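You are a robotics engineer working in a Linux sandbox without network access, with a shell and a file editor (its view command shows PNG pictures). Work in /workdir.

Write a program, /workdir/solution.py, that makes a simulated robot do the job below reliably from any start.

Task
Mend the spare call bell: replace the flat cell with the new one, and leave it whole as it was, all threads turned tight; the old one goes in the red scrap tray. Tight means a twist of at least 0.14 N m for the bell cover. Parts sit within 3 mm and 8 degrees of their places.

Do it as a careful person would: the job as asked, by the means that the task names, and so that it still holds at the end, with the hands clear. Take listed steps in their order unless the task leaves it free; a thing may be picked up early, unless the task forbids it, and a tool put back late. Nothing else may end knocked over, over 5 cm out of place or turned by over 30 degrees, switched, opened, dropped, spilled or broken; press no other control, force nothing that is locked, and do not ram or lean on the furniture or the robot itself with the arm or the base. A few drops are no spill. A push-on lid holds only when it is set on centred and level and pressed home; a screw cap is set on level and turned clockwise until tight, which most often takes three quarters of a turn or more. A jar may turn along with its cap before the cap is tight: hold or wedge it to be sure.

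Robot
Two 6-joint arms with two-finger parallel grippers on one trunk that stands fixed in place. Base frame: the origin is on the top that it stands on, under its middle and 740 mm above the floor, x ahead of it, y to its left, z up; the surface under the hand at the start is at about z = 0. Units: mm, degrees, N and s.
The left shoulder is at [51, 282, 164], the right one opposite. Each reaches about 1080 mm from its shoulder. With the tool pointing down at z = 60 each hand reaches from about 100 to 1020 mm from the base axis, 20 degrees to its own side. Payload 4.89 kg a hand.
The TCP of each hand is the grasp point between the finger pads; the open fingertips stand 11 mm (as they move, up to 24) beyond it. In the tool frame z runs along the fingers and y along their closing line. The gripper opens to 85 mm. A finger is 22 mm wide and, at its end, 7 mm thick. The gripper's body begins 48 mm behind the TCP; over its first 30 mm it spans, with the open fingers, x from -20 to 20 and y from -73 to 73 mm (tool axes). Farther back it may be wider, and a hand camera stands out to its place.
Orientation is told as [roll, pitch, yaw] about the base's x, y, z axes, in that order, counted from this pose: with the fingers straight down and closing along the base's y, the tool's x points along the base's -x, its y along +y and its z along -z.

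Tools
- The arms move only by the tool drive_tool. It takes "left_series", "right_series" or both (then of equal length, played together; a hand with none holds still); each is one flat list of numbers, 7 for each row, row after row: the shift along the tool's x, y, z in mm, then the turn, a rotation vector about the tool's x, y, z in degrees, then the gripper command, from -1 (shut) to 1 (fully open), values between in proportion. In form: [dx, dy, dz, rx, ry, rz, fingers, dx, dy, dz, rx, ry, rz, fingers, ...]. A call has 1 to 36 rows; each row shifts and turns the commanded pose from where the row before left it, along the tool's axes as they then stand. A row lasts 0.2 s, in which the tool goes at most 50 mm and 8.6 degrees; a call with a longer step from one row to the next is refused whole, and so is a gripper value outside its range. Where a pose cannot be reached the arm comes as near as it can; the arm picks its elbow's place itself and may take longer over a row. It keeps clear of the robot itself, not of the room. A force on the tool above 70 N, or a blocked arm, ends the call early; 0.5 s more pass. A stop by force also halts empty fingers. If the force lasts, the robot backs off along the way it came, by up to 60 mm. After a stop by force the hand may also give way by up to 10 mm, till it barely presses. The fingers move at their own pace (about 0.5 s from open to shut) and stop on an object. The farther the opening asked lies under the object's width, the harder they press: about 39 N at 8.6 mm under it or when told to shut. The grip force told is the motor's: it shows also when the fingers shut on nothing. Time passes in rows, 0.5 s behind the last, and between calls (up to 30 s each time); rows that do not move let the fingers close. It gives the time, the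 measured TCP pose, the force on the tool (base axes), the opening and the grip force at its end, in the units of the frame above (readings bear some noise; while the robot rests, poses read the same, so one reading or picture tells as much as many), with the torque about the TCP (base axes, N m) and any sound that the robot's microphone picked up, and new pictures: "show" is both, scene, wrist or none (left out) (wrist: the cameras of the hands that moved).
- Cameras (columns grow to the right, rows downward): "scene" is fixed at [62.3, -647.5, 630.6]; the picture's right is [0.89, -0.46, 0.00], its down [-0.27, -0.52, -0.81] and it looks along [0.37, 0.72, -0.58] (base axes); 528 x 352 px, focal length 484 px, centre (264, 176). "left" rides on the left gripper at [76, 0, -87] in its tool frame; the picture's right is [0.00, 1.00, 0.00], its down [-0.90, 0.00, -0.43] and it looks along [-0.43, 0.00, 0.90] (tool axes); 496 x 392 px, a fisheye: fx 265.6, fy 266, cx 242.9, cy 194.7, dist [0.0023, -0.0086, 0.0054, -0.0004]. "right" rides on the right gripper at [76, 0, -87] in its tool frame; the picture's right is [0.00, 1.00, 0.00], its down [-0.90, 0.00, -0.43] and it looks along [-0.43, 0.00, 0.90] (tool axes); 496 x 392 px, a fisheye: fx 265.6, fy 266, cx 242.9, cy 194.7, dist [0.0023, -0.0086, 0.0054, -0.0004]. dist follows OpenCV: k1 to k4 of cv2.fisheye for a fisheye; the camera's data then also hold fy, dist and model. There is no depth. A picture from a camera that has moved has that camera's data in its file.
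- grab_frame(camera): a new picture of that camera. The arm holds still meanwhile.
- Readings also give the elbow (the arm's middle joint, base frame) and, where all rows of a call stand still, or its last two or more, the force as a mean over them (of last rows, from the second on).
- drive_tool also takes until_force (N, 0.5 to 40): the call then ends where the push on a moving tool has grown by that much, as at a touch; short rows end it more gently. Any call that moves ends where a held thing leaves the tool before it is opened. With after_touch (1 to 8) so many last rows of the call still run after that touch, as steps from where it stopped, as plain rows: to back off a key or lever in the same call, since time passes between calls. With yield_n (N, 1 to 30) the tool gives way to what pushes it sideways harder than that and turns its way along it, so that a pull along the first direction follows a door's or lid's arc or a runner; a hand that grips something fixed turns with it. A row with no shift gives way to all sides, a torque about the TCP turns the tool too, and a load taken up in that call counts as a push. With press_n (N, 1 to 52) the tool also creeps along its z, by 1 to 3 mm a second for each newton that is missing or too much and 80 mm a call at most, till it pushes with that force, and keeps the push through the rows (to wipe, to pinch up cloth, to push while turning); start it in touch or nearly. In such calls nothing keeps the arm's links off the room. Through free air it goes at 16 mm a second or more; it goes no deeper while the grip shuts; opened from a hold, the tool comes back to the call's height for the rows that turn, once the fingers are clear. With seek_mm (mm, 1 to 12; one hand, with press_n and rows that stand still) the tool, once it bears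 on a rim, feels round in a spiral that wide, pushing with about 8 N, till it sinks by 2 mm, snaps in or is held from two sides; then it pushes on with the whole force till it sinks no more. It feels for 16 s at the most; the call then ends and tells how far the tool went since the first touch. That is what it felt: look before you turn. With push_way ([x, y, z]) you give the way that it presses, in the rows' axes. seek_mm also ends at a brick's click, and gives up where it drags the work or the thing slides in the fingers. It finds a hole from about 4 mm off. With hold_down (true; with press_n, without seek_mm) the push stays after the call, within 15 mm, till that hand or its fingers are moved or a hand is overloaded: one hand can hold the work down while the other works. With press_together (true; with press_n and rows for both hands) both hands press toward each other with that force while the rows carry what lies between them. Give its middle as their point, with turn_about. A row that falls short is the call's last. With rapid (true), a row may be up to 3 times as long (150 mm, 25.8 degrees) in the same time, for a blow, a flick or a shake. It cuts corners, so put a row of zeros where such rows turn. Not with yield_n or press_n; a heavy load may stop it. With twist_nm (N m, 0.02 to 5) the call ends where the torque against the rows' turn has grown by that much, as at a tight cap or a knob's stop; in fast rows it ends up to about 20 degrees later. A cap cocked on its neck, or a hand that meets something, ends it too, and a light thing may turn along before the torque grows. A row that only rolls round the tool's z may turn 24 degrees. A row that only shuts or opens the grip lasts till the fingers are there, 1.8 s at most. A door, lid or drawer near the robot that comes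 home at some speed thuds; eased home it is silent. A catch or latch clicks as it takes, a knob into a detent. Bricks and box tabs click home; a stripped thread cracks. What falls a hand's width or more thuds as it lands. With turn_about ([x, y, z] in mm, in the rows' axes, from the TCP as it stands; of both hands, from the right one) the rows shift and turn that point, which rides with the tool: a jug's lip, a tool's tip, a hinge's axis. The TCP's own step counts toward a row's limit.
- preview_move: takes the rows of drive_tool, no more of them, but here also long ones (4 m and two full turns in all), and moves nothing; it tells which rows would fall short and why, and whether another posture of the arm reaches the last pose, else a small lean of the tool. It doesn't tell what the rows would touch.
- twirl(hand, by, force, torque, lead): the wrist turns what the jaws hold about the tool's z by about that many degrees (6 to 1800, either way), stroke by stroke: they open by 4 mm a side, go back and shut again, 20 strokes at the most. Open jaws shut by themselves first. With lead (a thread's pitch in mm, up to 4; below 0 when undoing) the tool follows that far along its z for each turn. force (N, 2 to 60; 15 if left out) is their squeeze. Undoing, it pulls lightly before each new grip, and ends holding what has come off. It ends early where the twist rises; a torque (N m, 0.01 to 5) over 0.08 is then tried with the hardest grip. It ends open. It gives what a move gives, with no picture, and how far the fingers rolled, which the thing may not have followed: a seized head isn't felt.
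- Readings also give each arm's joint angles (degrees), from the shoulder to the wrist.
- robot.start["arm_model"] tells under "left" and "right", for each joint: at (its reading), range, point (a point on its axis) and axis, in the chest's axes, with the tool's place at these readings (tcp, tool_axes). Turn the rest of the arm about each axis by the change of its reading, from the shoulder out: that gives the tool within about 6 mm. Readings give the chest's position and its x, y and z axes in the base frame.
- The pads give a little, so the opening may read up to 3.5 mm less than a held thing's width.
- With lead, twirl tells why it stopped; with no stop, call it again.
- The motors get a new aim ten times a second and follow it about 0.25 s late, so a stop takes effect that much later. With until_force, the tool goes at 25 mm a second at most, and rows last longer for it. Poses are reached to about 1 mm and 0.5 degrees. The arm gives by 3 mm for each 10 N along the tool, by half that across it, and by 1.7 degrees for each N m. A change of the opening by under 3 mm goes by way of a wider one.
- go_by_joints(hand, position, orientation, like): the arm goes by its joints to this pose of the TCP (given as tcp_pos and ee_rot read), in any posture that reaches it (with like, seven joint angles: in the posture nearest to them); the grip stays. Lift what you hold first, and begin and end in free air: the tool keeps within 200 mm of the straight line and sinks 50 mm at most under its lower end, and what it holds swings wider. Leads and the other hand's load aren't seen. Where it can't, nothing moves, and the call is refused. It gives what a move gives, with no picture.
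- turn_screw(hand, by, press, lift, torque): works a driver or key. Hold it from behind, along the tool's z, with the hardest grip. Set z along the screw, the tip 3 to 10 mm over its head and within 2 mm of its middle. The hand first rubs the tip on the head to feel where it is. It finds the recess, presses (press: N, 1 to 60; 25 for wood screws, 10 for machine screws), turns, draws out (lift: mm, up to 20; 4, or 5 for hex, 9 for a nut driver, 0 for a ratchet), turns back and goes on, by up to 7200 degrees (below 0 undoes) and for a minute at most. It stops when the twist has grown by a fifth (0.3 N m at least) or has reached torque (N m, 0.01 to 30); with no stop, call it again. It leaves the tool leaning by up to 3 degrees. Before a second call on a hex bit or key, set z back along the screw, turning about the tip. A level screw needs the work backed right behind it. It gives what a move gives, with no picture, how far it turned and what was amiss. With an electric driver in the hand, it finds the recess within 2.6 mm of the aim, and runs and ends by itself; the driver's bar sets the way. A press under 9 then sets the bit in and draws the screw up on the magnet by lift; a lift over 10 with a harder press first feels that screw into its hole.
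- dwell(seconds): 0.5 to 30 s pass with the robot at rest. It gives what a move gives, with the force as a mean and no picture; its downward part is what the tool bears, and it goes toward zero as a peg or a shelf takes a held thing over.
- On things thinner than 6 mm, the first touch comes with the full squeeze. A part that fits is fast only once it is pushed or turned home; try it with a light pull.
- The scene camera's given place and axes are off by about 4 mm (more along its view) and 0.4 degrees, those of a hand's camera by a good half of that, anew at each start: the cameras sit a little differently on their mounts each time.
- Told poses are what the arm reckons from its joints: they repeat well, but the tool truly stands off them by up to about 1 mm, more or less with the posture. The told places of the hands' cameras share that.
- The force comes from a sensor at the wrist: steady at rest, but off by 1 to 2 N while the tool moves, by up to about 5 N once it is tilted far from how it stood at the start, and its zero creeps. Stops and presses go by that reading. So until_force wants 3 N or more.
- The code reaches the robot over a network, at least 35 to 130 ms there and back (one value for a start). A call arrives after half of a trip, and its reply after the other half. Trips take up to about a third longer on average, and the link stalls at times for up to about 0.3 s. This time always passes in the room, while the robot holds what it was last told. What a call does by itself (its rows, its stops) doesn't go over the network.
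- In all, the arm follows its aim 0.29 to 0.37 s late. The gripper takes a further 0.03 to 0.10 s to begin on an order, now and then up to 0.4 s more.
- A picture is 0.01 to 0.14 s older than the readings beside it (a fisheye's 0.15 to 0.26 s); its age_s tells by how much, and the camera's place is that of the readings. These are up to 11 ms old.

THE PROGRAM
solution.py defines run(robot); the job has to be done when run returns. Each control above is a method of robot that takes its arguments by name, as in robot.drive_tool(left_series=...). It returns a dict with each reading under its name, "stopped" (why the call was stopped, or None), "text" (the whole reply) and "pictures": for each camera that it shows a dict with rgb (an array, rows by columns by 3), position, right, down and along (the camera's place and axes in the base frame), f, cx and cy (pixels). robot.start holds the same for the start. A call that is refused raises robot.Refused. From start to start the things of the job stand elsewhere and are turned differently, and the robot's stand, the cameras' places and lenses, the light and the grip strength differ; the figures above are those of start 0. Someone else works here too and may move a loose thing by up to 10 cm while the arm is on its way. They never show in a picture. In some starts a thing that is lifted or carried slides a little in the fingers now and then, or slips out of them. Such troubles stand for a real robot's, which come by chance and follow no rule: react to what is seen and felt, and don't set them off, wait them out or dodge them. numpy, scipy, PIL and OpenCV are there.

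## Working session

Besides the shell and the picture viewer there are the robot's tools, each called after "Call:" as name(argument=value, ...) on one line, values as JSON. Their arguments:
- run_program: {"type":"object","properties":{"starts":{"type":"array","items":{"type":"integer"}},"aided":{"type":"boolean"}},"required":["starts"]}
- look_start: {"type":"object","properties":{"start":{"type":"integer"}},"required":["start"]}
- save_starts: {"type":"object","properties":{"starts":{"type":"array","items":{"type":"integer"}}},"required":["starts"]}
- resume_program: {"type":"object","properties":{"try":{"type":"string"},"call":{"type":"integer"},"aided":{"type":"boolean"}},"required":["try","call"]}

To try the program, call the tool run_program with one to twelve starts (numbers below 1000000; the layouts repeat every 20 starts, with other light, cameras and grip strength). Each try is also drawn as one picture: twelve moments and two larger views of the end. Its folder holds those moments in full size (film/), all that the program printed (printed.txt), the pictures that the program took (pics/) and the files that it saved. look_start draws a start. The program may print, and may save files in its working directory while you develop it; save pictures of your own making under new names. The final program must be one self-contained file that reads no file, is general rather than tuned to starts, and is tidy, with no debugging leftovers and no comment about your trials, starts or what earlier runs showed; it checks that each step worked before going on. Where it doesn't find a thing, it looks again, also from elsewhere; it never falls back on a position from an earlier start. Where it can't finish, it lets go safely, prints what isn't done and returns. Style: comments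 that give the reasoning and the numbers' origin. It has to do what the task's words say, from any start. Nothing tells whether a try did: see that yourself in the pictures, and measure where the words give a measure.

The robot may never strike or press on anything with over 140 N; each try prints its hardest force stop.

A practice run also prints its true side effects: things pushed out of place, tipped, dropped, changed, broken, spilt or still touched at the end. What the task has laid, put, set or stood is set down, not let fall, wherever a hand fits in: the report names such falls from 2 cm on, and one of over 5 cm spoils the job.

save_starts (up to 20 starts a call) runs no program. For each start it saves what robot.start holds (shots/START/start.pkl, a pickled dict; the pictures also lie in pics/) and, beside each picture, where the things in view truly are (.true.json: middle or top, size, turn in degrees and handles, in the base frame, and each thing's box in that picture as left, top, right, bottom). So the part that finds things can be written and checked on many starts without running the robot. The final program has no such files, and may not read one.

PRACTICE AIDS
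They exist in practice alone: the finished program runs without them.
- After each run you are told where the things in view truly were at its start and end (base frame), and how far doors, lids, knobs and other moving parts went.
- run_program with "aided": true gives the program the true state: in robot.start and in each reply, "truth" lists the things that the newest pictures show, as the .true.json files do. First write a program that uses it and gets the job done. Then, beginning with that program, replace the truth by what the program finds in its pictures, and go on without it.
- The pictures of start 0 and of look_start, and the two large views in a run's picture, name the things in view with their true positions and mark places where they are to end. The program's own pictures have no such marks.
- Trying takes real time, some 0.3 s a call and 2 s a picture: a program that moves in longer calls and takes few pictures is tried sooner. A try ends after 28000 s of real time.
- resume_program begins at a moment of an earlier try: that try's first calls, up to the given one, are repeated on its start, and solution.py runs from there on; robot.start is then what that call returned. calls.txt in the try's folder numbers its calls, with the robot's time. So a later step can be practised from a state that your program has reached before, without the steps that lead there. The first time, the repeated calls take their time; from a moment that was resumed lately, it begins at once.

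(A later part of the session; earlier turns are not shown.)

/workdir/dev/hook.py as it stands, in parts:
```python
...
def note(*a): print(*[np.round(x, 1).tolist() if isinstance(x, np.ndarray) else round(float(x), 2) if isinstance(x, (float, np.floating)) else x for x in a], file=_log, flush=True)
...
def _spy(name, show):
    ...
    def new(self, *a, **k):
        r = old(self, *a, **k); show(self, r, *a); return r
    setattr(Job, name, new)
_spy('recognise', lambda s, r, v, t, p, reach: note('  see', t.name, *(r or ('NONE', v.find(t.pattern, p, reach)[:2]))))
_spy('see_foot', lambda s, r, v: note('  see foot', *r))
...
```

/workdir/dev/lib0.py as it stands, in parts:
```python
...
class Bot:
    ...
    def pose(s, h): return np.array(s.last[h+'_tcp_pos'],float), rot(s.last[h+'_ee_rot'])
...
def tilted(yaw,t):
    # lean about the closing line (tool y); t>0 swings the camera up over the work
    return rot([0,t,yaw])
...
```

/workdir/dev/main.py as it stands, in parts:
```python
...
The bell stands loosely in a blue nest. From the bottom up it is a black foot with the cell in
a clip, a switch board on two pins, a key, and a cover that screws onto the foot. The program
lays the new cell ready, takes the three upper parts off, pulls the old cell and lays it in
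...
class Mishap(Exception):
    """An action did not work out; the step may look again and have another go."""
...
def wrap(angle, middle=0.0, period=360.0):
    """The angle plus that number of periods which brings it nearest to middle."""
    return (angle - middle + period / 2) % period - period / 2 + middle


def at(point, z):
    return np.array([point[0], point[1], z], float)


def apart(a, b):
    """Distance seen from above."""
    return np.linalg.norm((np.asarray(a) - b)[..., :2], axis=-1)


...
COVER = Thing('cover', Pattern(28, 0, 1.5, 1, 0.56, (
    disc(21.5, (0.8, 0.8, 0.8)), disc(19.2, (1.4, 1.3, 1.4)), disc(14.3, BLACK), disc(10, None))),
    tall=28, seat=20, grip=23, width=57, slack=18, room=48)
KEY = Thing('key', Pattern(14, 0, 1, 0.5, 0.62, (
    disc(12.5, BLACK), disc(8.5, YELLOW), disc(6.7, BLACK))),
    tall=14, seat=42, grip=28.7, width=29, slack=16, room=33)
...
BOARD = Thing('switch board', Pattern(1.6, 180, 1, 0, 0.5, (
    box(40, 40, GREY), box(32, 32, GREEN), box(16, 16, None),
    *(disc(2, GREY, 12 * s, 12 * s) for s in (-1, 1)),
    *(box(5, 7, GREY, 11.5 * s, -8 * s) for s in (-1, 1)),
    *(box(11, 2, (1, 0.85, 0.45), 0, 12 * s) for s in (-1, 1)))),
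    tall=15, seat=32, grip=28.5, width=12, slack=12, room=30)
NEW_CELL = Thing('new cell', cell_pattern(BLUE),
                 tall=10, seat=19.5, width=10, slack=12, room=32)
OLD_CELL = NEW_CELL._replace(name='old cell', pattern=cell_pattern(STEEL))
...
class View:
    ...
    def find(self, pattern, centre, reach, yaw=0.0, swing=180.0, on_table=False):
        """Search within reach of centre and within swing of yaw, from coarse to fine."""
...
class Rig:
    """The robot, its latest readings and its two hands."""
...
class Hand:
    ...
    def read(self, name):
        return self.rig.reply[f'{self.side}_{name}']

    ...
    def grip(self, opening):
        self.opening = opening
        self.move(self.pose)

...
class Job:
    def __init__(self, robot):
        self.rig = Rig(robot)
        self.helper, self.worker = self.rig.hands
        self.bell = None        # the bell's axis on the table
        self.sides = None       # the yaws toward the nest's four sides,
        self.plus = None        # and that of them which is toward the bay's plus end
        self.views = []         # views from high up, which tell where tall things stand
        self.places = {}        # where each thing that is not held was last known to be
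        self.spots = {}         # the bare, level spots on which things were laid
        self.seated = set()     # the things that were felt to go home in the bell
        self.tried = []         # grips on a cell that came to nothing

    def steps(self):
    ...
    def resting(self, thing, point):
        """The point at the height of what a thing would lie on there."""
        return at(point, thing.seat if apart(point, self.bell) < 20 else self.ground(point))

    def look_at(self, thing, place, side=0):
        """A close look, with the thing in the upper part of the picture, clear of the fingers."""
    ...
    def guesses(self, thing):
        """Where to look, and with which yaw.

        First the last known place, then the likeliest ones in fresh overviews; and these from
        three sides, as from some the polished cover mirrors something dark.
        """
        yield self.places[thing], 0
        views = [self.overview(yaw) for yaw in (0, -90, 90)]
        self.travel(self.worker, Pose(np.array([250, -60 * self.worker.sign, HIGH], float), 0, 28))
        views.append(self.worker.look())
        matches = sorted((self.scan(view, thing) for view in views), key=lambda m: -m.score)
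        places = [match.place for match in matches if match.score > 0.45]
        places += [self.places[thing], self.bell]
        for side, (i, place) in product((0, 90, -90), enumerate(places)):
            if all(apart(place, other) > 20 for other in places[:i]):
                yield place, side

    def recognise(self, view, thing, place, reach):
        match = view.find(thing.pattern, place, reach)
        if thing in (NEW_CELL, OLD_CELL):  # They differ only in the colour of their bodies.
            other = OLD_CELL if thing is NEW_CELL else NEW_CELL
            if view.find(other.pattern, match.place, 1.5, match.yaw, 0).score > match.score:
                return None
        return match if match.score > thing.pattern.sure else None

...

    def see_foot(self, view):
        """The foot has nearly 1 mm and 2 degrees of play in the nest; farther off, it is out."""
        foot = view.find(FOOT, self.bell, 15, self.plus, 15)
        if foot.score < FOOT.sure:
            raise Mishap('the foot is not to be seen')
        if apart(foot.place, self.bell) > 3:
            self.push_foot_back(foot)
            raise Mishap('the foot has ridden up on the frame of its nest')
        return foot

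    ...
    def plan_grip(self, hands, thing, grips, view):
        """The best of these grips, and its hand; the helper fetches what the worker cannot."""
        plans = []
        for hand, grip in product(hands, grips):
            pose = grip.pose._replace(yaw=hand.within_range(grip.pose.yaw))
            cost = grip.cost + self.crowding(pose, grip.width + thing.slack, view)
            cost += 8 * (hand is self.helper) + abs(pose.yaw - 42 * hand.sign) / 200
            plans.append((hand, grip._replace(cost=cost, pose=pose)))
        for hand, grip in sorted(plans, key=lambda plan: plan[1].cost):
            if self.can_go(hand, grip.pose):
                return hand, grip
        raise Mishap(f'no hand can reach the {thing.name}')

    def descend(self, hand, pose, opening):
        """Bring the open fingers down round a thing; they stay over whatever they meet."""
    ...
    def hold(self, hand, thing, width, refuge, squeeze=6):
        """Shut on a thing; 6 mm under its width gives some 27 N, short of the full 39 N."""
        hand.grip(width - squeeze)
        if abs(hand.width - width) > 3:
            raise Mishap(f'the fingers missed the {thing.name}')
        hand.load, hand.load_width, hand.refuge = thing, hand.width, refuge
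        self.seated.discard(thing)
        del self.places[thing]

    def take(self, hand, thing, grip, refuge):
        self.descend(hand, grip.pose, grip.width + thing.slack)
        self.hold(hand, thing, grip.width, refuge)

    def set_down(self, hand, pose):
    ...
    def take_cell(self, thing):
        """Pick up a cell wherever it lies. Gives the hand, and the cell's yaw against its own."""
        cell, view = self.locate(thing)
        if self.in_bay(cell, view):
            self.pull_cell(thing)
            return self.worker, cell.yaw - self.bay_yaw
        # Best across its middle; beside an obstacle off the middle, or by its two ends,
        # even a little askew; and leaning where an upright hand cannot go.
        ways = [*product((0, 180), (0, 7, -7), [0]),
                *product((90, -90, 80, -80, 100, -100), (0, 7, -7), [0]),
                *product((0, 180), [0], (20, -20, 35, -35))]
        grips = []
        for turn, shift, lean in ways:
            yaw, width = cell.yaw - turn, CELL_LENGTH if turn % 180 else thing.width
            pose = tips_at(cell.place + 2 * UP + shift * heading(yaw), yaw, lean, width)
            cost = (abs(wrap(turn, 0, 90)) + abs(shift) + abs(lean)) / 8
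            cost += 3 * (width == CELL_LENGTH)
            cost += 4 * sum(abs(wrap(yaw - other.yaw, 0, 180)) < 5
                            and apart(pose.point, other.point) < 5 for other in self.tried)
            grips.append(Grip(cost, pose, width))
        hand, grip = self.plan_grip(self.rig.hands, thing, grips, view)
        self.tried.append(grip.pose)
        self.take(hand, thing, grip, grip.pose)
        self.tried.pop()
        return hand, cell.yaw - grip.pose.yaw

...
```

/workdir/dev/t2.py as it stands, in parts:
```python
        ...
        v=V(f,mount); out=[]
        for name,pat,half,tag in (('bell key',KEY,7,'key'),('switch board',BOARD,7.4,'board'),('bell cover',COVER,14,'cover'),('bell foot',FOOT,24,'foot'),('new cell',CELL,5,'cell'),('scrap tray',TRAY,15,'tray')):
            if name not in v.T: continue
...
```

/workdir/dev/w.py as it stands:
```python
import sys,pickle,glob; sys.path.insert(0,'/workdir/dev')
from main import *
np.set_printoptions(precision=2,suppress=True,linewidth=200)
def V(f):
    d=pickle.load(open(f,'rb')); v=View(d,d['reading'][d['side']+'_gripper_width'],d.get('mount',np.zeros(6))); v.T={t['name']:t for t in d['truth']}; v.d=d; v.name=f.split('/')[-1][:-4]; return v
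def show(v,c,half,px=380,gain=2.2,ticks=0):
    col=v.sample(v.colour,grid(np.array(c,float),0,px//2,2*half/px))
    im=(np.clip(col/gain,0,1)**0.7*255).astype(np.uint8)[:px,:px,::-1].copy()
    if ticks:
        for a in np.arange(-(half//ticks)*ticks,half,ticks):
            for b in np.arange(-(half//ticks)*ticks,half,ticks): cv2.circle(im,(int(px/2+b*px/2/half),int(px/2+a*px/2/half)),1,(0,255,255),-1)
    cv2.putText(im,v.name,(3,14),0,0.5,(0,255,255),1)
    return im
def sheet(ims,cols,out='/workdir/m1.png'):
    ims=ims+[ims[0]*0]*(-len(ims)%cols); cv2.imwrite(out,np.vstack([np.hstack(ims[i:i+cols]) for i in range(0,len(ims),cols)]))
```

```bash
cd /workdir; cat > /tmp/t.py <<'EOF'
import sys; sys.path.insert(0,'/workdir/dev')
from w import *
ims=[]
for run,tag,name,after in (('035_start75','key','bell key',153),('035_start78','key','bell key',201),('035_start80','key','bell key',230),('035_start76','key','bell key',171),('035_start77','cover','bell cover',121),('035_start79','cover','bell cover',161),('036_start87','switch','switch board',310),('029_start48','switch','switch board',324)):
    best_=None
    for f in sorted(glob.glob(f'runs/{run}/*_{tag}.pkl')):
        if int(f.split('/')[-1][:3])<after: continue
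        v=V(f); t=v.T.get(name)
        if t and apart(t['centre'],v.position)<60: best_=v; break
    if best_:
        th={'key':KEY,'cover':COVER,'switch':BOARD}[tag]
        ims.append(show(v,t['centre'],50,280,1.8)); print(run,f[-14:],t['centre'],t['tilt'],[ (round(m.score,2),(m.place-t['centre'])[:2].round()) for z in (0,12,20) for m in [v.find(th.pattern,at(t['centre'],z),20)]])
sheet(ims,4)
EOF
python /tmp/t.py
```

```text
035_start75 75/159_key.pkl [292.0, 63.0, 14.0] 26 [(0.61, array([-4.,  0.])), (0.49, array([-1., -1.])), (0.39, array([ 1., -2.]))]
035_start78 78/207_key.pkl [212.0, 25.0, 35.0] 41 [(0.48, array([6., 4.])), (0.48, array([3., 4.])), (0.43, array([1., 3.]))]
035_start80 80/265_key.pkl [260.0, -52.0, 21.0] 54 [(0.15, array([  2., -10.])), (0.14, array([ 1., -9.])), (0.14, array([ 1., -8.]))]
035_start76 76/177_key.pkl [198.0, 46.0, 7.0] 180 [(0.07, array([ 1., -0.])), (0.06, array([-2., -3.])), (0.06, array([-2., -6.]))]
035_start77 /143_cover.pkl [206.0, -58.0, 14.0] 180 [(0.4, array([-2., -1.])), (0.3, array([-9.,  4.])), (0.35, array([-9.,  4.]))]
035_start79 /167_cover.pkl [232.0, -69.0, 48.0] 48 [(0.33, array([-4., -1.])), (0.38, array([-5., -2.])), (0.4, array([-6., -3.]))]
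036_start87 327_switch.pkl [346.0, -20.0, 12.0] 13 [(0.54, array([2., 1.])), (0.62, array([-0.,  1.])), (0.51, array([-2.,  1.]))]
029_start48 349_switch.pkl [334.0, 29.0, 13.0] 17 [(0.71, array([1., 1.])), (0.76, array([-1., -0.])), (0.67, array([-1., -2.]))]
```

View /workdir/m1.png

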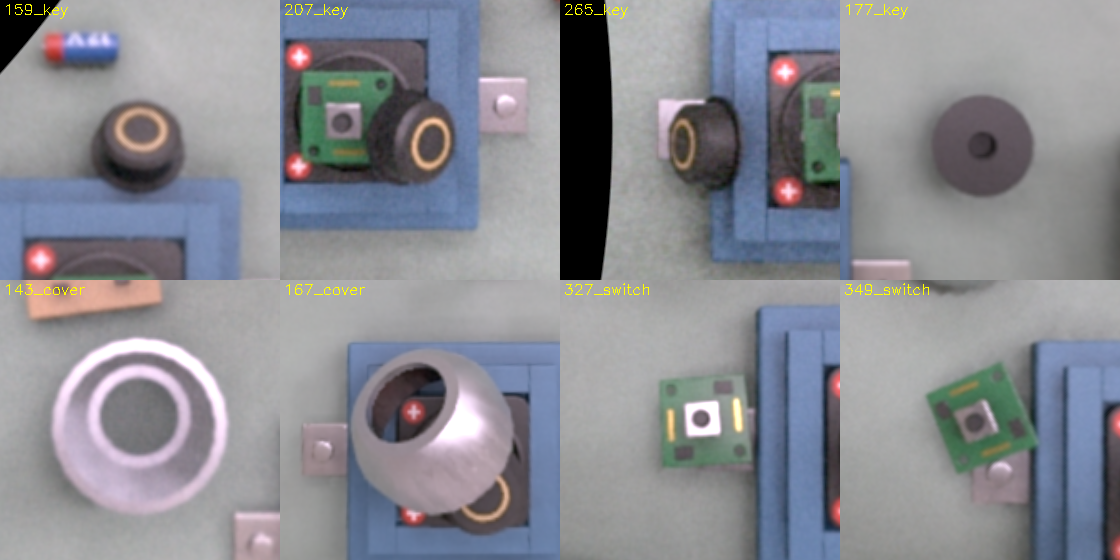

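```bash
cd /workdir; cp dev/main.py dev/main_v4.py; python - <<'EOF'
p='dev/main.py'; s=open(p).read()
def rep(a,b):
    global s
    assert s.count(a)==1,(s.count(a),a); s=s.replace(a,b)
def between(a,b,new):
    global s
    i=s.index(a); j=s.index(b,i); s=s[:i]+new+s[j:]
between('''    def recognise(''','''    def see_foot(''','''    def recognise(self, view, thing, place, reach, share=1.0):
        """The thing's match within reach of place, if it scores that share of a sure one."""
        match = view.find(thing.pattern, place, reach)
        if thing in (NEW_CELL, OLD_CELL):  # They differ only in the colour of their bodies.
            other = OLD_CELL if thing is NEW_CELL else NEW_CELL
            if view.find(other.pattern, match.place, 1.5, match.yaw, 0).score > match.score:
                return None
        return match if match.score > share * thing.pattern.sure else None

    def sightings(self, thing):
        """Follow up each guess, till the camera is right above something like the thing."""
        for place, side in self.guesses(thing):
            for _ in range(3):
                place = self.resting(thing, place)
                view = self.look_at(thing, place, side)
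                match = self.recognise(view, thing, place, 45, share=0.7)
                if not match:
                    break
                level = self.resting(thing, match.place)[2] == place[2]
                if apart(match.place, place) < 15 and level:
                    yield match, view
                    break
                place = match.place

    def locate(self, thing):
        """Find a thing afresh: the first sure sighting, else the best, as it may lie tilted."""
        seen = []
        for match, view in self.sightings(thing):
            seen.append((match, view))
            if match.score > thing.pattern.sure:
                break
        if not seen:
            raise Mishap(f'the {thing.name} is not to be found')
        match, view = max(seen, key=lambda sighting: sighting[0].score)
        self.places[thing] = match.place
        return match, view

''')
rep("if match.score > 0.45]","if match.score > 0.35]")
rep('''        if abs(hand.width - width) > 3:
''','''        if not -3 < hand.width - width < 7:  # A tilted thing is caught at a wider place.
''')
rep('''            cost += 8 * (hand is self.helper) + abs(pose.yaw - 42 * hand.sign) / 200
''','''            cost += 8 * (hand is self.helper) + abs(pose.yaw - 42 * hand.sign) / 200
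            cost += 4 * sum(abs(wrap(pose.yaw - other.yaw, 0, 180)) < 5
                            and apart(pose.point, other.point) < 5 for other in self.missed)
''')
rep('''            cost += 4 * sum(abs(wrap(yaw - other.yaw, 0, 180)) < 5
                            and apart(pose.point, other.point) < 5 for other in self.tried)
''','')
rep('''        self.tried.append(grip.pose)
        self.take(hand, thing, grip, grip.pose)
        self.tried.pop()
''','''        self.take(hand, thing, grip, grip.pose)
''')
rep('''        self.descend(hand, grip.pose, grip.width + thing.slack)
        self.hold(hand, thing, grip.width, refuge)
''','''        self.missed.append(grip.pose)
        self.descend(hand, grip.pose, grip.width + thing.slack)
        self.hold(hand, thing, grip.width, refuge)
        self.missed.clear()
''')
rep('''        self.tried = []         # grips on a cell that came to nothing
''','''        self.missed = []        # the grips that came to nothing, since the last good one
''')
open(p,'w').write(s)
p='dev/hook.py'; s=open(p).read()
rep("r = old(self, *a, **k); show(self, r, *a); return r","r = old(self, *a, **k); show(self, r, *a); return r")
rep("lambda s, r, v, t, p, reach: note(","lambda s, r, v, t, p, reach: note(")
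open(p,'w').write(s)
EOF
cat dev/main.py dev/hook.py dev/inject.py > solution.py; awk 'length>100' dev/main.py
```

```text
(no output)
```

Call:
run_program(starts=[75,79,80,93,95,96], aided=true)

```text
start 75: the program ran to its end; ended at 810 s after 571 calls; force stops 0; side effects: none; picture: runs/037_start75/film.png
truly, at the start (base frame, mm): bell key middle [355.0, 50.0, 49.0], turned -90.0 degrees; new cell middle [331.0, 155.0, 5.0], turned 95.0 degrees; bell cover middle [355.0, 50.0, 34.0], turned -90.0 degrees; red scrap tray top [335.0, 250.0, 4.0], turned -90.0 degrees; bell leaflet middle [551.0, 80.0, 133.0], turned -80.0 degrees; scrap tray middle [335.0, 250.0, 15.0], turned -90.0 degrees; bell foot middle [355.0, 50.0, 24.0], turned -90.0 degrees; cell rest middle [335.0, -110.0, 5.0], turned -90.0 degrees
truly, at the end (base frame, mm): bell key middle [355.0, 50.0, 49.0], turned -69.0 degrees; new cell middle [355.0, 50.0, 25.0], turned -90.0 degrees; bell cover middle [355.0, 50.0, 34.0], turned -54.0 degrees; flat cell middle [335.0, 251.0, 9.0], turned -90.0 degrees; red scrap tray top [335.0, 250.0, 4.0], turned -90.0 degrees; scrap tray middle [335.0, 250.0, 15.0], turned -90.0 degrees
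inject {'cover': 0, 'key': 0, 'switch board': 1, 'old cell': 0}
mishap 128 the cover slipped from the fingers
mishap 184 the key slipped from the fingers
mishap 294 the old cell slipped from the fingers
mishap 392 the switch board slipped from the fingers
mishap 439 the switch board slipped from the fingers
The bell has its new cell and is closed tight; the old cell is in the tray.

start 79: the program ran to its end; ended at 3029 s after 2157 calls; force stops 0; side effects: none; picture: runs/037_start79/film.png
truly, at the start (base frame, mm): bell key middle [255.0, -50.0, 49.0], turned -90.0 degrees; new cell middle [83.0, -116.0, 5.0], turned -68.0 degrees; bell cover middle [255.0, -50.0, 34.0], turned -90.0 degrees; red scrap tray top [235.0, 150.0, 4.0], turned -90.0 degrees; bell leaflet middle [496.0, 64.0, 133.0], turned -79.0 degrees; scrap tray middle [235.0, 150.0, 15.0], turned -90.0 degrees; bell foot middle [255.0, -50.0, 24.0], turned -90.0 degrees
truly, at the end (base frame, mm): switch board middle [254.0, -51.0, 39.0], turned -90.0 degrees; bell key middle [202.0, 60.0, 7.0], turned -115.0 degrees; bell cover middle [202.0, 59.0, 16.0], turned 56.0 degrees; flat cell middle [235.0, 147.0, 9.0], turned -90.0 degrees; red scrap tray top [235.0, 148.0, 4.0], turned -90.0 degrees
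inject {'cover': 0, 'key': 0, 'switch board': 1, 'new cell': 0}
mishap 65 the new cell slipped from the fingers
mishap 154 the cover slipped from the fingers
mishap 221 the cover is not to be found
mishap 392 the key slipped from the fingers
mishap 465 the fingers missed the key
mishap 534 the fingers missed the key
mishap 603 the fingers missed the key
mishap 781 the switch board slipped from the fingers
mishap 986 the cover does not go down on its seat
mishap 1114 the cover does not go down on its seat
mishap 1242 the cover does not go down on its seat
mishap 1381 the cover does not go down on its seat
mishap 1503 the cover does not go down on its seat
mishap 1630 the cover does not go down on its seat
mishap 1690 the cover is not to be found
mishap 1743 the cover is not to be found
mishap 1796 the cover is not to be found
mishap 1849 the cover is not to be found
mishap 1902 the cover is not to be found
mishap 1955 the cover is not to be found
mishap 2008 the cover is not to be found
mishap 2049 the cover is not to be found
mishap 2102 the cover is not to be found
mishap 2155 the cover is not to be found
Could not screw the cover tight: the cover is not to be found.
Not done: screw the cover tight.

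start 80: the program ran to its end; ended at 1299 s after 956 calls; force stops 0; side effects: none; picture: runs/037_start80/film.png
truly, at the start (base frame, mm): bell key middle [255.0, 0.0, 49.0], turned -90.0 degrees; new cell middle [297.0, -100.0, 5.0], turned -45.0 degrees; bell cover middle [255.0, 0.0, 34.0], turned -90.0 degrees; red scrap tray top [235.0, 200.0, 4.0], turned -90.0 degrees; bell leaflet middle [502.0, -70.0, 133.0], turned -71.0 degrees; cell rest middle [235.0, -160.0, 5.0], turned -90.0 degrees; bell foot middle [255.0, 0.0, 24.0], turned -90.0 degrees; scrap tray middle [235.0, 200.0, 15.0], turned -90.0 degrees
truly, at the end (base frame, mm): switch board middle [256.0, -1.0, 39.0], turned -90.0 degrees; bell key middle [105.0, 32.0, 7.0], turned 116.0 degrees; new cell middle [256.0, -1.0, 25.0], turned -91.0 degrees; bell cover middle [158.0, -81.0, 14.0], turned 40.0 degrees; flat cell middle [236.0, 194.0, 9.0], turned 90.0 degrees; red scrap tray top [235.0, 200.0, 4.0], turned -90.0 degrees
inject {'cover': 0, 'key': 1, 'new cell': 0, 'old cell': 0}
mishap 59 the new cell slipped from the fingers
mishap 151 the cover slipped from the fingers
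mishap 392 the old cell slipped from the fingers
mishap 411 the fingers missed the old cell
mishap 552 the key slipped from the fingers
mishap 594 the key is not to be found
mishap 634 the key is not to be found
mishap 674 the key is not to be found
mishap 714 the key is not to be found
mishap 754 the key is not to be found
mishap 794 the key is not to be found
mishap 834 the key is not to be found
mishap 874 the key is not to be found
mishap 914 the key is not to be found
mishap 954 the key is not to be found
Could not put the key back: the key is not to be found.
Not done: put the key back; screw the cover tight.

start 93: the program ran to its end; ended at 789 s after 589 calls; force stops 0; side effects: none; picture: runs/037_start93/film.png
truly, at the start (base frame, mm): bell key middle [355.0, -50.0, 49.0], turned -90.0 degrees; new cell middle [471.0, -92.0, 5.0], turned 54.0 degrees; bell cover middle [355.0, -50.0, 34.0], turned -90.0 degrees; red scrap tray top [335.0, 150.0, 4.0], turned -90.0 degrees; cell rest middle [335.0, -210.0, 5.0], turned -90.0 degrees; bell leaflet middle [660.0, -19.0, 133.0], turned -87.0 degrees; bell foot middle [355.0, -50.0, 24.0], turned -90.0 degrees; scrap tray middle [335.0, 150.0, 15.0], turned -90.0 degrees
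truly, at the end (base frame, mm): switch board middle [215.0, -35.0, 7.0], turned -84.0 degrees; bell key middle [180.0, -104.0, 7.0], turned -104.0 degrees; new cell middle [361.0, -49.0, 25.0], turned -159.0 degrees; bell cover middle [256.0, 17.0, 14.0], turned -91.0 degrees; flat cell middle [335.0, 134.0, 9.0], turned 89.0 degrees; red scrap tray top [335.0, 150.0, 4.0], turned -90.0 degrees; cell rest middle [335.0, -210.0, 5.0], turned -90.0 degrees
inject {'key': 0, 'switch board': 0, 'new cell': 1, 'old cell': 0}
mishap 166 the key slipped from the fingers
mishap 224 the switch board slipped from the fingers
mishap 289 the old cell slipped from the fingers
mishap 310 the fingers missed the old cell
mishap 371 the new cell slipped from the fingers
mishap 396 the fingers missed the new cell
mishap 417 the fingers missed the new cell
mishap 438 the fingers missed the new cell
mishap 459 the fingers missed the new cell
mishap 480 the fingers missed the new cell
mishap 501 the fingers missed the new cell
mishap 522 the fingers missed the new cell
mishap 543 the fingers missed the new cell
mishap 564 the fingers missed the new cell
mishap 585 the fingers missed the new cell
Could not fit the new cell: the fingers missed the new cell.
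Not done: fit the new cell; put the switch board back; put the key back; screw the cover tight.

start 95: the program ran to its end; ended at 840 s after 576 calls; force stops 0; side effects: none; picture: runs/037_start95/film.png
truly, at the start (base frame, mm): bell key middle [355.0, 50.0, 49.0], turned -90.0 degrees; new cell middle [331.0, 155.0, 5.0], turned 95.0 degrees; bell cover middle [355.0, 50.0, 34.0], turned -90.0 degrees; red scrap tray top [335.0, 250.0, 4.0], turned -90.0 degrees; bell leaflet middle [551.0, 80.0, 133.0], turned -80.0 degrees; scrap tray middle [335.0, 250.0, 15.0], turned -90.0 degrees; bell foot middle [355.0, 50.0, 24.0], turned -90.0 degrees; cell rest middle [335.0, -110.0, 5.0], turned -90.0 degrees
truly, at the end (base frame, mm): bell key middle [355.0, 50.0, 49.0], turned -86.0 degrees; new cell middle [355.0, 50.0, 25.0], turned -88.0 degrees; bell cover middle [355.0, 50.0, 34.0], turned 44.0 degrees; flat cell middle [339.0, 219.0, 9.0], turned -91.0 degrees; red scrap tray top [335.0, 250.0, 4.0], turned -90.0 degrees; scrap tray middle [335.0, 250.0, 15.0], turned -90.0 degrees
inject {'cover': 0, 'switch board': 1, 'new cell': 0, 'old cell': 0}
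mishap 60 the new cell slipped from the fingers
mishap 153 the cover slipped from the fingers
mishap 298 the old cell slipped from the fingers
mishap 425 the switch board slipped from the fingers
The bell has its new cell and is closed tight; the old cell is in the tray.

start 96: the program ran to its end; ended at 870 s after 592 calls; force stops 0; side effects: none; picture: runs/037_start96/film.png
truly, at the start (base frame, mm): bell key middle [255.0, -50.0, 49.0], turned -90.0 degrees; new cell middle [315.0, 74.0, 5.0], turned -20.0 degrees; bell cover middle [255.0, -50.0, 34.0], turned -90.0 degrees; red scrap tray top [235.0, 150.0, 4.0], turned -90.0 degrees; bell leaflet middle [462.0, 30.0, 133.0], turned -92.0 degrees; scrap tray middle [235.0, 150.0, 15.0], turned -90.0 degrees; bell foot middle [255.0, -50.0, 24.0], turned -90.0 degrees; cell rest middle [235.0, -210.0, 5.0], turned -90.0 degrees
truly, at the end (base frame, mm): bell key middle [255.0, -50.0, 49.0], turned -54.0 degrees; bell cover middle [255.0, -50.0, 34.0], turned -89.0 degrees; flat cell middle [233.0, 149.0, 9.0], turned -90.0 degrees; red scrap tray top [235.0, 150.0, 4.0], turned -90.0 degrees
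inject {'cover': 1, 'key': 0, 'new cell': 1, 'old cell': 0}
mishap 162 the key slipped from the fingers
mishap 269 the old cell slipped from the fingers
mishap 316 the new cell slipped from the fingers
mishap 357 the fingers missed the new cell
mishap 378 the fingers missed the new cell
mishap 399 the fingers missed the new cell
mishap 554 the cover slipped from the fingers
The bell has its new cell and is closed tight; the old cell is in the tray.
```

```bash
cd /workdir; f(){ grep -E "DROP|MISHAP|    T |grip |touch " runs/037_start$1/log.txt | uniq | sed -n "/$2/,\$p" | head -$3 | cut -c1-100; }; echo 93; f 93 "DROP old" 22; echo 96; f 96 "DROP new" 18; echo 80; f 80 "DROP old" 8; echo 79; sed -n '/== put the key back/,$p' runs/037_start79/log.txt | grep -E "^  " | grep -v "no left" | head -40 | cut -c1-100
```

```text
93
  DROP old cell [354.2, -32.4, 69.8]
  MISHAP the old cell slipped from the fingers
    T flat cell [356.0, -58.0, 31.0] 91.0 151
  grip left old cell 13.22 [357.7, -58.6, 46.0] -85.78 0 10
  touch l None tips [358.3, -59.1, 31.7] tcp 56.0
  MISHAP the fingers missed the old cell
    T flat cell [358.0, -56.0, 30.0] 95.0 155
  touch l None tips [355.6, -50.4, 23.3] tcp 48.4
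  touch r None tips [354.5, -51.6, 19.1] tcp 42.6
  touch l old cell tips [334.8, 140.7, 6.8] tcp 31.9
    T flat cell [335.0, 134.0, 9.0] 89.0 169
    T bell key [180.0, -104.0, 7.0] -104.0 0
  touch l None tips [263.9, -51.6, -0.2] tcp 24.6
  DROP new cell [347.1, -42.0, 69.9]
  MISHAP the new cell slipped from the fingers
    T new cell [359.0, -54.0, 28.0] -140.0 99
  grip left new cell 14.42 [360.9, -53.3, 46.0] 41.33 0 10
  touch l None tips [361.3, -53.8, 33.2] tcp 57.5
  MISHAP the fingers missed the new cell
  grip left new cell 15.28 [367.4, -49.4, 46.0] 39.56 0 10
  touch l None tips [367.5, -49.7, 33.6] tcp 57.9
  MISHAP the fingers missed the new cell
96
  DROP new cell [234.4, -40.6, 69.8]
  MISHAP the new cell slipped from the fingers
    T new cell [157.0, -83.0, 5.0] 6.0 76
  grip left new cell 4.09 [156.1, -89.7, 25.7] -84.67 0 28
  touch l None tips [156.0, -89.4, 19.4] tcp 42.0
  MISHAP the fingers missed the new cell
    T bell cover [154.0, -126.0, 14.0] -89.0 0
  grip left new cell 3.11 [162.6, -81.9, 26.5] 5.33 0 10
  touch l None tips [162.4, -82.7, 20.1] tcp 44.4
  MISHAP the fingers missed the new cell
  grip left new cell 3.24 [155.7, -82.9, 26.5] 6.22 0 10
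  touch l None tips [156.4, -83.9, 21.8] tcp 46.1
  MISHAP the fingers missed the new cell
  grip left new cell 4.09 [154.8, -75.6, 25.7] -84.22 0 28
  touch l new cell tips [162.6, -37.2, 2.0] tcp 25.7
    T new cell [156.0, -38.0, 5.0] -89.0 79
  touch l None tips [154.1, -37.5, 0.3] tcp 25.1
    T new cell [254.0, -50.0, 44.0] -89.0 77
80
  DROP old cell [242.5, 124.5, 70.0]
  MISHAP the old cell slipped from the fingers
    T flat cell [242.0, 131.0, 5.0] -90.0 2
  grip right old cell 0.24 [243.1, 132.0, 26.5] 89.33 0 10
  MISHAP the fingers missed the old cell
    T flat cell [301.0, 72.0, 5.0] 147.0 154
  grip right old cell 4.26 [296.8, 75.9, 26.5] -34.22 0 10
  touch r old cell tips [235.1, 200.2, 4.7] tcp 29.2
79
  == put the key back
  see key 0.84 [157.4, -94.0, 0.0] 0.0
  see foot 0.86 [254.7, -50.5, 0.0] 269.56
  see key 0.84 [157.7, -93.8, 0.0] 0.0
  grip left key 2.21 [157.7, -93.8, 28.7] 0.0 0.0 29
  touch l key tips [254.7, -50.9, 46.8] tcp 70.4
  == put the key back
  see key 0.85 [255.1, -50.4, 42.0] 0.0
  see foot 0.88 [254.3, -50.7, 0.0] 269.56
  == screw the cover tight
  see cover NONE (0.35346317291259766, array([201.784536  ,  51.53444324,   0.        ]))
  see cover NONE (0.35040760040283203, array([201.409536  ,  51.34694324,   0.        ]))
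  see cover NONE (0.196068674325943, array([237.972036  , -36.77805676,  20.        ]))
  see cover NONE (0.3416912257671356, array([201.409536  ,  51.15944324,   0.        ]))
  see cover NONE (0.21223598718643188, array([267.222036  , -68.84055676,  20.        ]))
  see cover 0.43 [205.2, 54.2, 0.0] 0.0
  see cover NONE (0.2215418666601181, array([267.222036  , -32.27805676,  20.        ]))
  see key 0.85 [255.3, -50.4, 42.0] 0.0
  see foot 0.87 [254.5, -50.7, 0.0] 269.56
  see foot 0.87 [254.5, -50.3, 0.0] 269.56
  see cover NONE (0.36701536178588867, array([201.597036  ,  51.53444324,   0.        ]))
  see cover NONE (0.35497528314590454, array([201.597036  ,  51.15944324,   0.        ]))
  see cover NONE (0.1972232609987259, array([237.409536  , -37.52805676,  20.        ]))
  see cover NONE (0.35264983773231506, array([201.597036  ,  51.15944324,   0.        ]))
  see cover NONE (0.205659881234169, array([267.409536  , -68.46555676,  20.        ]))
  see cover 0.42 [205.2, 54.3, 0.0] 0.0
  see cover NONE (0.21122883260250092, array([267.597036  , -32.46555676,  20.        ]))
  grip left cover 17.43 [205.2, 54.3, 23.0] 45.0 0.0 57
  touch l cover tips [255.1, -50.3, 57.8] tcp 77.7
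  touch l cover tips [255.0, -49.6, 45.9] tcp 65.8
  touch l cover tips [254.2, -50.3, 55.8] tcp 75.7
  touch l cover tips [254.0, -49.1, 45.7] tcp 65.6
  touch l cover tips [254.9, -51.0, 55.9] tcp 75.8
  MISHAP the cover does not go down on its seat
  touch l cover tips [206.4, 54.3, 3.0] tcp 22.9
  == screw the cover tight
  see cover NONE (0.35732415318489075, array([203.18775125,  55.40059441,   0.        ]))
  see cover NONE (0.35787469148635864, array([203.284536  ,  55.47194324,   0.        ]))
  see cover NONE (0.18555377423763275, array([237.222036  , -36.77805676,  20.        ]))
  see cover NONE (0.3494814932346344, array([203.284536  ,  50.22194324,   0.        ]))
```

```bash
cd /workdir; cat >> dev/hook.py <<'EOF'
_call2 = Rig.call
def call2(self, name, **k):
    r = _call2(self, name, **k)
    if name == 'twirl': note('  twirl', {a: b for a, b in r.items() if not a.startswith(('left', 'right', 'chest', 'truth', 'text', 'pictures'))})
    return r
Rig.call = call2
EOF
python - <<'EOF'
import ast,collections,re
src=open('/workdir/dev/main.py').read(); t=ast.parse(src)
names=collections.Counter(re.findall(r'[A-Za-z_]\w*',src))
for n in ast.walk(t):
    if isinstance(n,(ast.FunctionDef,ast.ClassDef)) and names[n.name]<2: print('unused',n.name)
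    if isinstance(n,ast.Name) and isinstance(n.ctx,ast.Store) and names[n.id]<2: print('unused',n.id)
    if isinstance(n,ast.alias) and names[(n.asname or n.name).split('.')[-1]]<2: print('unused',n.name)
EOF
sed -n '/^class Job/,/# ---- taking and setting down/p' dev/main.py | sed -n '1,60p'
```

```text
unused run
class Job:
    def __init__(self, robot):
        self.rig = Rig(robot)
        self.helper, self.worker = self.rig.hands
        self.bell = None        # the bell's axis on the table
        self.sides = None       # the yaws toward the nest's four sides,
        self.plus = None        # and that of them which is toward the bay's plus end
        self.views = []         # views from high up, which tell where tall things stand
        self.places = {}        # where each thing that is not held was last known to be
        self.spots = {}         # the bare, level spots on which things were laid
        self.seated = set()     # the things that were felt to go home in the bell
        self.missed = []        # the grips that came to nothing, since the last good one

    def steps(self):
        """What is to be done; each step returns True once it sees that it is done."""
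        return [
            ('find the bell', self.find_bell),
            ('lay the new cell ready', self.lay_cell_ready),
            ('take the cover off', lambda: self.take_off(COVER)),
            ('take the key off', lambda: self.take_off(KEY)),
            ('take the switch board off', lambda: self.take_off(BOARD)),
            ('put the old cell in the tray', self.scrap_old_cell),
            ('fit the new cell', self.fit_new_cell),
            ('put the switch board back', lambda: self.put_on(BOARD)),
            ('put the key back', lambda: self.put_on(KEY)),
            ('screw the cover tight', self.screw_cover_on),
        ]

    def achieve(self, step):
        """Repeat a step till it is done: two rounds if all goes well, the rest for mishaps."""
        trouble, upset = 'it did not come right', False
        for _ in range(10):
            try:
                if upset:
                    self.recover()
                upset = False
                if step():
                    return
            except Mishap as mishap:
                trouble, upset = mishap, True
        raise Failure(trouble)

    # ---- getting about

    def top(self, points, reach):
        """The height of the tallest thing within reach of these points.

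        The bare foot's pins (36 mm) are higher than the tray and anything set aside.
        """
        return max([36] + [place[2] + thing.tall for thing, place in self.places.items()
                           if apart(points, place).min() < reach])

    def route(self, hand, goal):
        """A way to goal that is low, so that nothing can fall far, yet clear of everything.

        Long ways follow a lane between the robot's post and the leaflet behind the bell.
        """
        start = Pose(at(self.bell, HIGH) - [20, 0, 0]) if hand.parked else hand.pose
        turn = abs(goal.yaw - start.yaw) + abs(goal.lean - start.lean)
        short = apart(start.point, goal.point) < 70 and turn < 30
```

```bash
cd /workdir; cat dev/main.py dev/hook.py > solution.py; echo ok
```

```text
ok
```

Call:
run_program(starts=[97,98,99,100,113,114,115,116,117,118,119,120], aided=true)

```text
start 97: the program ran to its end; ended at 812 s after 463 calls; force stops 0; side effects: none; picture: runs/038_start97/film.png
truly, at the start (base frame, mm): bell key middle [255.0, 50.0, 49.0], turned -90.0 degrees; new cell middle [110.0, -118.0, 8.0], turned 108.0 degrees; bell cover middle [255.0, 50.0, 34.0], turned -90.0 degrees; red scrap tray top [235.0, 250.0, 4.0], turned -90.0 degrees; bell leaflet middle [467.0, 131.0, 133.0], turned -105.0 degrees; bell foot middle [255.0, 50.0, 24.0], turned -90.0 degrees
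truly, at the end (base frame, mm): bell key middle [255.0, 50.0, 49.0], turned -89.0 degrees; bell cover middle [255.0, 50.0, 34.0], turned -90.0 degrees; flat cell middle [235.0, 260.0, 9.0], turned -94.0 degrees; red scrap tray top [235.0, 250.0, 4.0], turned -90.0 degrees; scrap tray middle [235.0, 250.0, 15.0], turned -90.0 degrees
The bell has its new cell and is closed tight; the old cell is in the tray.

start 98: the program ran to its end; ended at 573 s after 392 calls; force stops 0; side effects: none; picture: runs/038_start98/film.png
truly, at the start (base frame, mm): bell key middle [205.0, 0.0, 49.0], turned -90.0 degrees; new cell middle [49.0, -142.0, 5.0], turned -138.0 degrees; bell cover middle [205.0, 0.0, 34.0], turned -90.0 degrees; red scrap tray top [185.0, 200.0, 4.0], turned -90.0 degrees; bell leaflet middle [403.0, 120.0, 133.0], turned -95.0 degrees
truly, at the end (base frame, mm): bell key middle [204.0, 0.0, 49.0], turned -84.0 degrees; bell cover middle [205.0, 0.0, 34.0], turned -88.0 degrees; flat cell middle [185.0, 209.0, 9.0], turned -94.0 degrees; red scrap tray top [185.0, 200.0, 4.0], turned -90.0 degrees; bell leaflet middle [403.0, 120.0, 133.0], turned -95.0 degrees
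The bell has its new cell and is closed tight; the old cell is in the tray.

start 99: the program ran to its end; ended at 571 s after 391 calls; force stops 0; side effects: none; picture: runs/038_start99/film.png
truly, at the start (base frame, mm): bell key middle [255.0, -50.0, 49.0], turned -90.0 degrees; bell cover middle [255.0, -50.0, 34.0], turned -90.0 degrees; red scrap tray top [235.0, 150.0, 4.0], turned -90.0 degrees; bell leaflet middle [496.0, 65.0, 133.0], turned -79.0 degrees
truly, at the end (base frame, mm): bell key middle [255.0, -50.0, 49.0], turned -87.0 degrees; bell cover middle [255.0, -50.0, 34.0], turned -89.0 degrees; flat cell middle [231.0, 148.0, 9.0], turned -86.0 degrees; red scrap tray top [237.0, 147.0, 4.0], turned -90.0 degrees
The bell has its new cell and is closed tight; the old cell is in the tray.

start 100: the program ran to its end; ended at 564 s after 400 calls; force stops 0; side effects: none; picture: runs/038_start100/film.png
truly, at the start (base frame, mm): bell key middle [255.0, 0.0, 49.0], turned -90.0 degrees; new cell middle [297.0, -100.0, 5.0], turned -45.0 degrees; bell cover middle [255.0, 0.0, 34.0], turned -90.0 degrees; red scrap tray top [235.0, 200.0, 4.0], turned -90.0 degrees; bell leaflet middle [502.0, -70.0, 133.0], turned -71.0 degrees; scrap tray middle [235.0, 200.0, 15.0], turned -90.0 degrees
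truly, at the end (base frame, mm): bell key middle [255.0, -1.0, 49.0], turned -91.0 degrees; new cell middle [255.0, -1.0, 25.0], turned -89.0 degrees; bell cover middle [255.0, 0.0, 34.0], turned -90.0 degrees; flat cell middle [231.0, 209.0, 9.0], turned -94.0 degrees; red scrap tray top [235.0, 200.0, 4.0], turned -90.0 degrees
The bell has its new cell and is closed tight; the old cell is in the tray.

start 113: the program ran to its end; ended at 584 s after 379 calls; force stops 0; side effects: none; picture: runs/038_start113/film.png
truly, at the start (base frame, mm): bell key middle [355.0, -50.0, 49.0], turned -90.0 degrees; new cell middle [471.0, -92.0, 5.0], turned 54.0 degrees; bell cover middle [355.0, -50.0, 34.0], turned -90.0 degrees; red scrap tray top [335.0, 150.0, 4.0], turned -90.0 degrees; bell leaflet middle [660.0, -19.0, 133.0], turned -87.0 degrees; scrap tray middle [335.0, 150.0, 15.0], turned -90.0 degrees; cell rest middle [335.0, -210.0, 5.0], turned -90.0 degrees
truly, at the end (base frame, mm): bell key middle [355.0, -50.0, 49.0], turned -89.0 degrees; bell cover middle [355.0, -50.0, 34.0], turned -90.0 degrees; flat cell middle [333.0, 141.0, 9.0], turned -94.0 degrees; red scrap tray top [335.0, 150.0, 4.0], turned -90.0 degrees; cell rest middle [335.0, -210.0, 5.0], turned -90.0 degrees
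The bell has its new cell and is closed tight; the old cell is in the tray.

start 114: the program ran to its end; ended at 721 s after 542 calls; force stops 0; side effects: none; picture: runs/038_start114/film.png
truly, at the start (base frame, mm): bell key middle [255.0, -100.0, 49.0], turned -90.0 degrees; bell cover middle [255.0, -100.0, 34.0], turned -90.0 degrees; red scrap tray top [235.0, 100.0, 4.0], turned -90.0 degrees; bell leaflet middle [460.0, -40.0, 133.0], turned -86.0 degrees
truly, at the end (base frame, mm): bell key middle [255.0, -100.0, 49.0], turned -90.0 degrees; bell cover middle [255.0, -100.0, 34.0], turned -91.0 degrees; flat cell middle [231.0, 93.0, 9.0], turned -90.0 degrees; red scrap tray top [236.0, 99.0, 4.0], turned -90.0 degrees; cell rest middle [235.0, -260.0, 5.0], turned -90.0 degrees
mishap 96 the fingers missed the new cell
The bell has its new cell and is closed tight; the old cell is in the tray.

start 115: the program ran to its end; ended at 577 s after 375 calls; force stops 0; side effects: none; picture: runs/038_start115/film.png
truly, at the start (base frame, mm): bell key middle [355.0, 50.0, 49.0], turned -90.0 degrees; new cell middle [331.0, 155.0, 5.0], turned 95.0 degrees; bell cover middle [355.0, 50.0, 34.0], turned -90.0 degrees; red scrap tray top [335.0, 250.0, 4.0], turned -90.0 degrees; bell leaflet middle [551.0, 80.0, 133.0], turned -80.0 degrees; bell foot middle [355.0, 50.0, 24.0], turned -90.0 degrees; cell rest middle [335.0, -110.0, 5.0], turned -90.0 degrees; scrap tray middle [335.0, 250.0, 15.0], turned -90.0 degrees
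truly, at the end (base frame, mm): bell key middle [355.0, 50.0, 49.0], turned -98.0 degrees; new cell middle [355.0, 49.0, 25.0], turned -90.0 degrees; bell cover middle [355.0, 50.0, 34.0], turned -86.0 degrees; flat cell middle [335.0, 260.0, 9.0], turned -93.0 degrees; red scrap tray top [335.0, 250.0, 4.0], turned -90.0 degrees; scrap tray middle [335.0, 250.0, 15.0], turned -90.0 degrees
mishap 182 the switch board slipped from the fingers
The bell has its new cell and is closed tight; the old cell is in the tray.

start 116: the program ran to its end; ended at 589 s after 380 calls; force stops 0; side effects: none; picture: runs/038_start116/film.png
truly, at the start (base frame, mm): bell key middle [255.0, -50.0, 49.0], turned -90.0 degrees; new cell middle [315.0, 74.0, 5.0], turned -20.0 degrees; bell cover middle [255.0, -50.0, 34.0], turned -90.0 degrees; red scrap tray top [235.0, 150.0, 4.0], turned -90.0 degrees; bell leaflet middle [462.0, 30.0, 133.0], turned -92.0 degrees; cell rest middle [235.0, -210.0, 5.0], turned -90.0 degrees
truly, at the end (base frame, mm): bell key middle [256.0, -50.0, 49.0], turned -86.0 degrees; bell cover middle [255.0, -50.0, 34.0], turned -89.0 degrees; flat cell middle [235.0, 148.0, 9.0], turned -88.0 degrees; red scrap tray top [236.0, 148.0, 4.0], turned -90.0 degrees
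The bell has its new cell and is closed tight; the old cell is in the tray.

start 117: the program ran to its end; ended at 585 s after 372 calls; force stops 0; side effects: none; picture: runs/038_start117/film.png
truly, at the start (base frame, mm): bell key middle [255.0, 50.0, 49.0], turned -90.0 degrees; new cell middle [110.0, -118.0, 8.0], turned 108.0 degrees; bell cover middle [255.0, 50.0, 34.0], turned -90.0 degrees; red scrap tray top [235.0, 250.0, 4.0], turned -90.0 degrees; bell leaflet middle [467.0, 131.0, 133.0], turned -105.0 degrees; scrap tray middle [235.0, 250.0, 15.0], turned -90.0 degrees
truly, at the end (base frame, mm): bell key middle [255.0, 50.0, 49.0], turned -87.0 degrees; new cell middle [255.0, 49.0, 25.0], turned -89.0 degrees; bell cover middle [255.0, 50.0, 34.0], turned -88.0 degrees; flat cell middle [233.0, 258.0, 9.0], turned -95.0 degrees; red scrap tray top [235.0, 250.0, 4.0], turned -90.0 degrees; bell leaflet middle [467.0, 131.0, 133.0], turned -105.0 degrees; scrap tray middle [235.0, 250.0, 15.0], turned -90.0 degrees
The bell has its new cell and is closed tight; the old cell is in the tray.

start 118: the program ran to its end; ended at 1225 s after 820 calls; force stops 0; side effects: none; picture: runs/038_start118/film.png
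truly, at the start (base frame, mm): bell key middle [205.0, 0.0, 49.0], turned -90.0 degrees; new cell middle [49.0, -142.0, 5.0], turned -138.0 degrees; bell cover middle [205.0, 0.0, 34.0], turned -90.0 degrees; red scrap tray top [185.0, 200.0, 4.0], turned -90.0 degrees; bell leaflet middle [403.0, 120.0, 133.0], turned -95.0 degrees
truly, at the end (base frame, mm): bell key middle [205.0, 0.0, 49.0], turned 45.0 degrees; bell cover middle [205.0, 0.0, 34.0], turned -55.0 degrees; flat cell middle [183.0, 209.0, 9.0], turned -94.0 degrees; red scrap tray top [185.0, 200.0, 4.0], turned -90.0 degrees; bell leaflet middle [403.0, 120.0, 133.0], turned -95.0 degrees
mishap 261 the fingers missed the new cell
mishap 547 the cover does not go down on its seat
mishap 638 the key does not go down on its seat
mishap 688 the key does not go down on its seat
mishap 737 the key does not go down on its seat
The bell has its new cell and is closed tight; the old cell is in the tray.

start 119: the program ran to its end; ended at 678 s after 423 calls; force stops 0; side effects: none; picture: runs/038_start119/film.png
truly, at the start (base frame, mm): bell key middle [255.0, -50.0, 49.0], turned -90.0 degrees; new cell middle [83.0, -116.0, 5.0], turned -68.0 degrees; bell cover middle [255.0, -50.0, 34.0], turned -90.0 degrees; red scrap tray top [235.0, 150.0, 4.0], turned -90.0 degrees; bell leaflet middle [496.0, 65.0, 133.0], turned -79.0 degrees; scrap tray middle [235.0, 150.0, 15.0], turned -90.0 degrees; bell foot middle [255.0, -50.0, 24.0], turned -90.0 degrees; cell rest middle [235.0, -210.0, 5.0], turned -90.0 degrees
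truly, at the end (base frame, mm): bell key middle [255.0, -51.0, 49.0], turned -90.0 degrees; bell cover middle [255.0, -50.0, 34.0], turned -88.0 degrees; flat cell middle [234.0, 146.0, 9.0], turned -88.0 degrees; red scrap tray top [236.0, 149.0, 4.0], turned -90.0 degrees
The bell has its new cell and is closed tight; the old cell is in the tray.

start 120: the program ran to its end; ended at 630 s after 444 calls; force stops 0; side effects: none; picture: runs/038_start120/film.png
truly, at the start (base frame, mm): bell key middle [255.0, 0.0, 49.0], turned -90.0 degrees; new cell middle [297.0, -100.0, 5.0], turned -45.0 degrees; bell cover middle [255.0, 0.0, 34.0], turned -90.0 degrees; red scrap tray top [235.0, 200.0, 4.0], turned -90.0 degrees; bell leaflet middle [502.0, -70.0, 133.0], turned -71.0 degrees; scrap tray middle [235.0, 200.0, 15.0], turned -90.0 degrees; cell rest middle [235.0, -160.0, 5.0], turned -90.0 degrees; bell foot middle [255.0, 0.0, 24.0], turned -90.0 degrees
truly, at the end (base frame, mm): bell key middle [254.0, 0.0, 49.0], turned -91.0 degrees; new cell middle [255.0, -1.0, 25.0], turned -89.0 degrees; bell cover middle [255.0, 0.0, 34.0], turned -98.0 degrees; flat cell middle [234.0, 210.0, 9.0], turned -94.0 degrees; red scrap tray top [235.0, 200.0, 4.0], turned -90.0 degrees
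The bell has its new cell and is closed tight; the old cell is in the tray.
```

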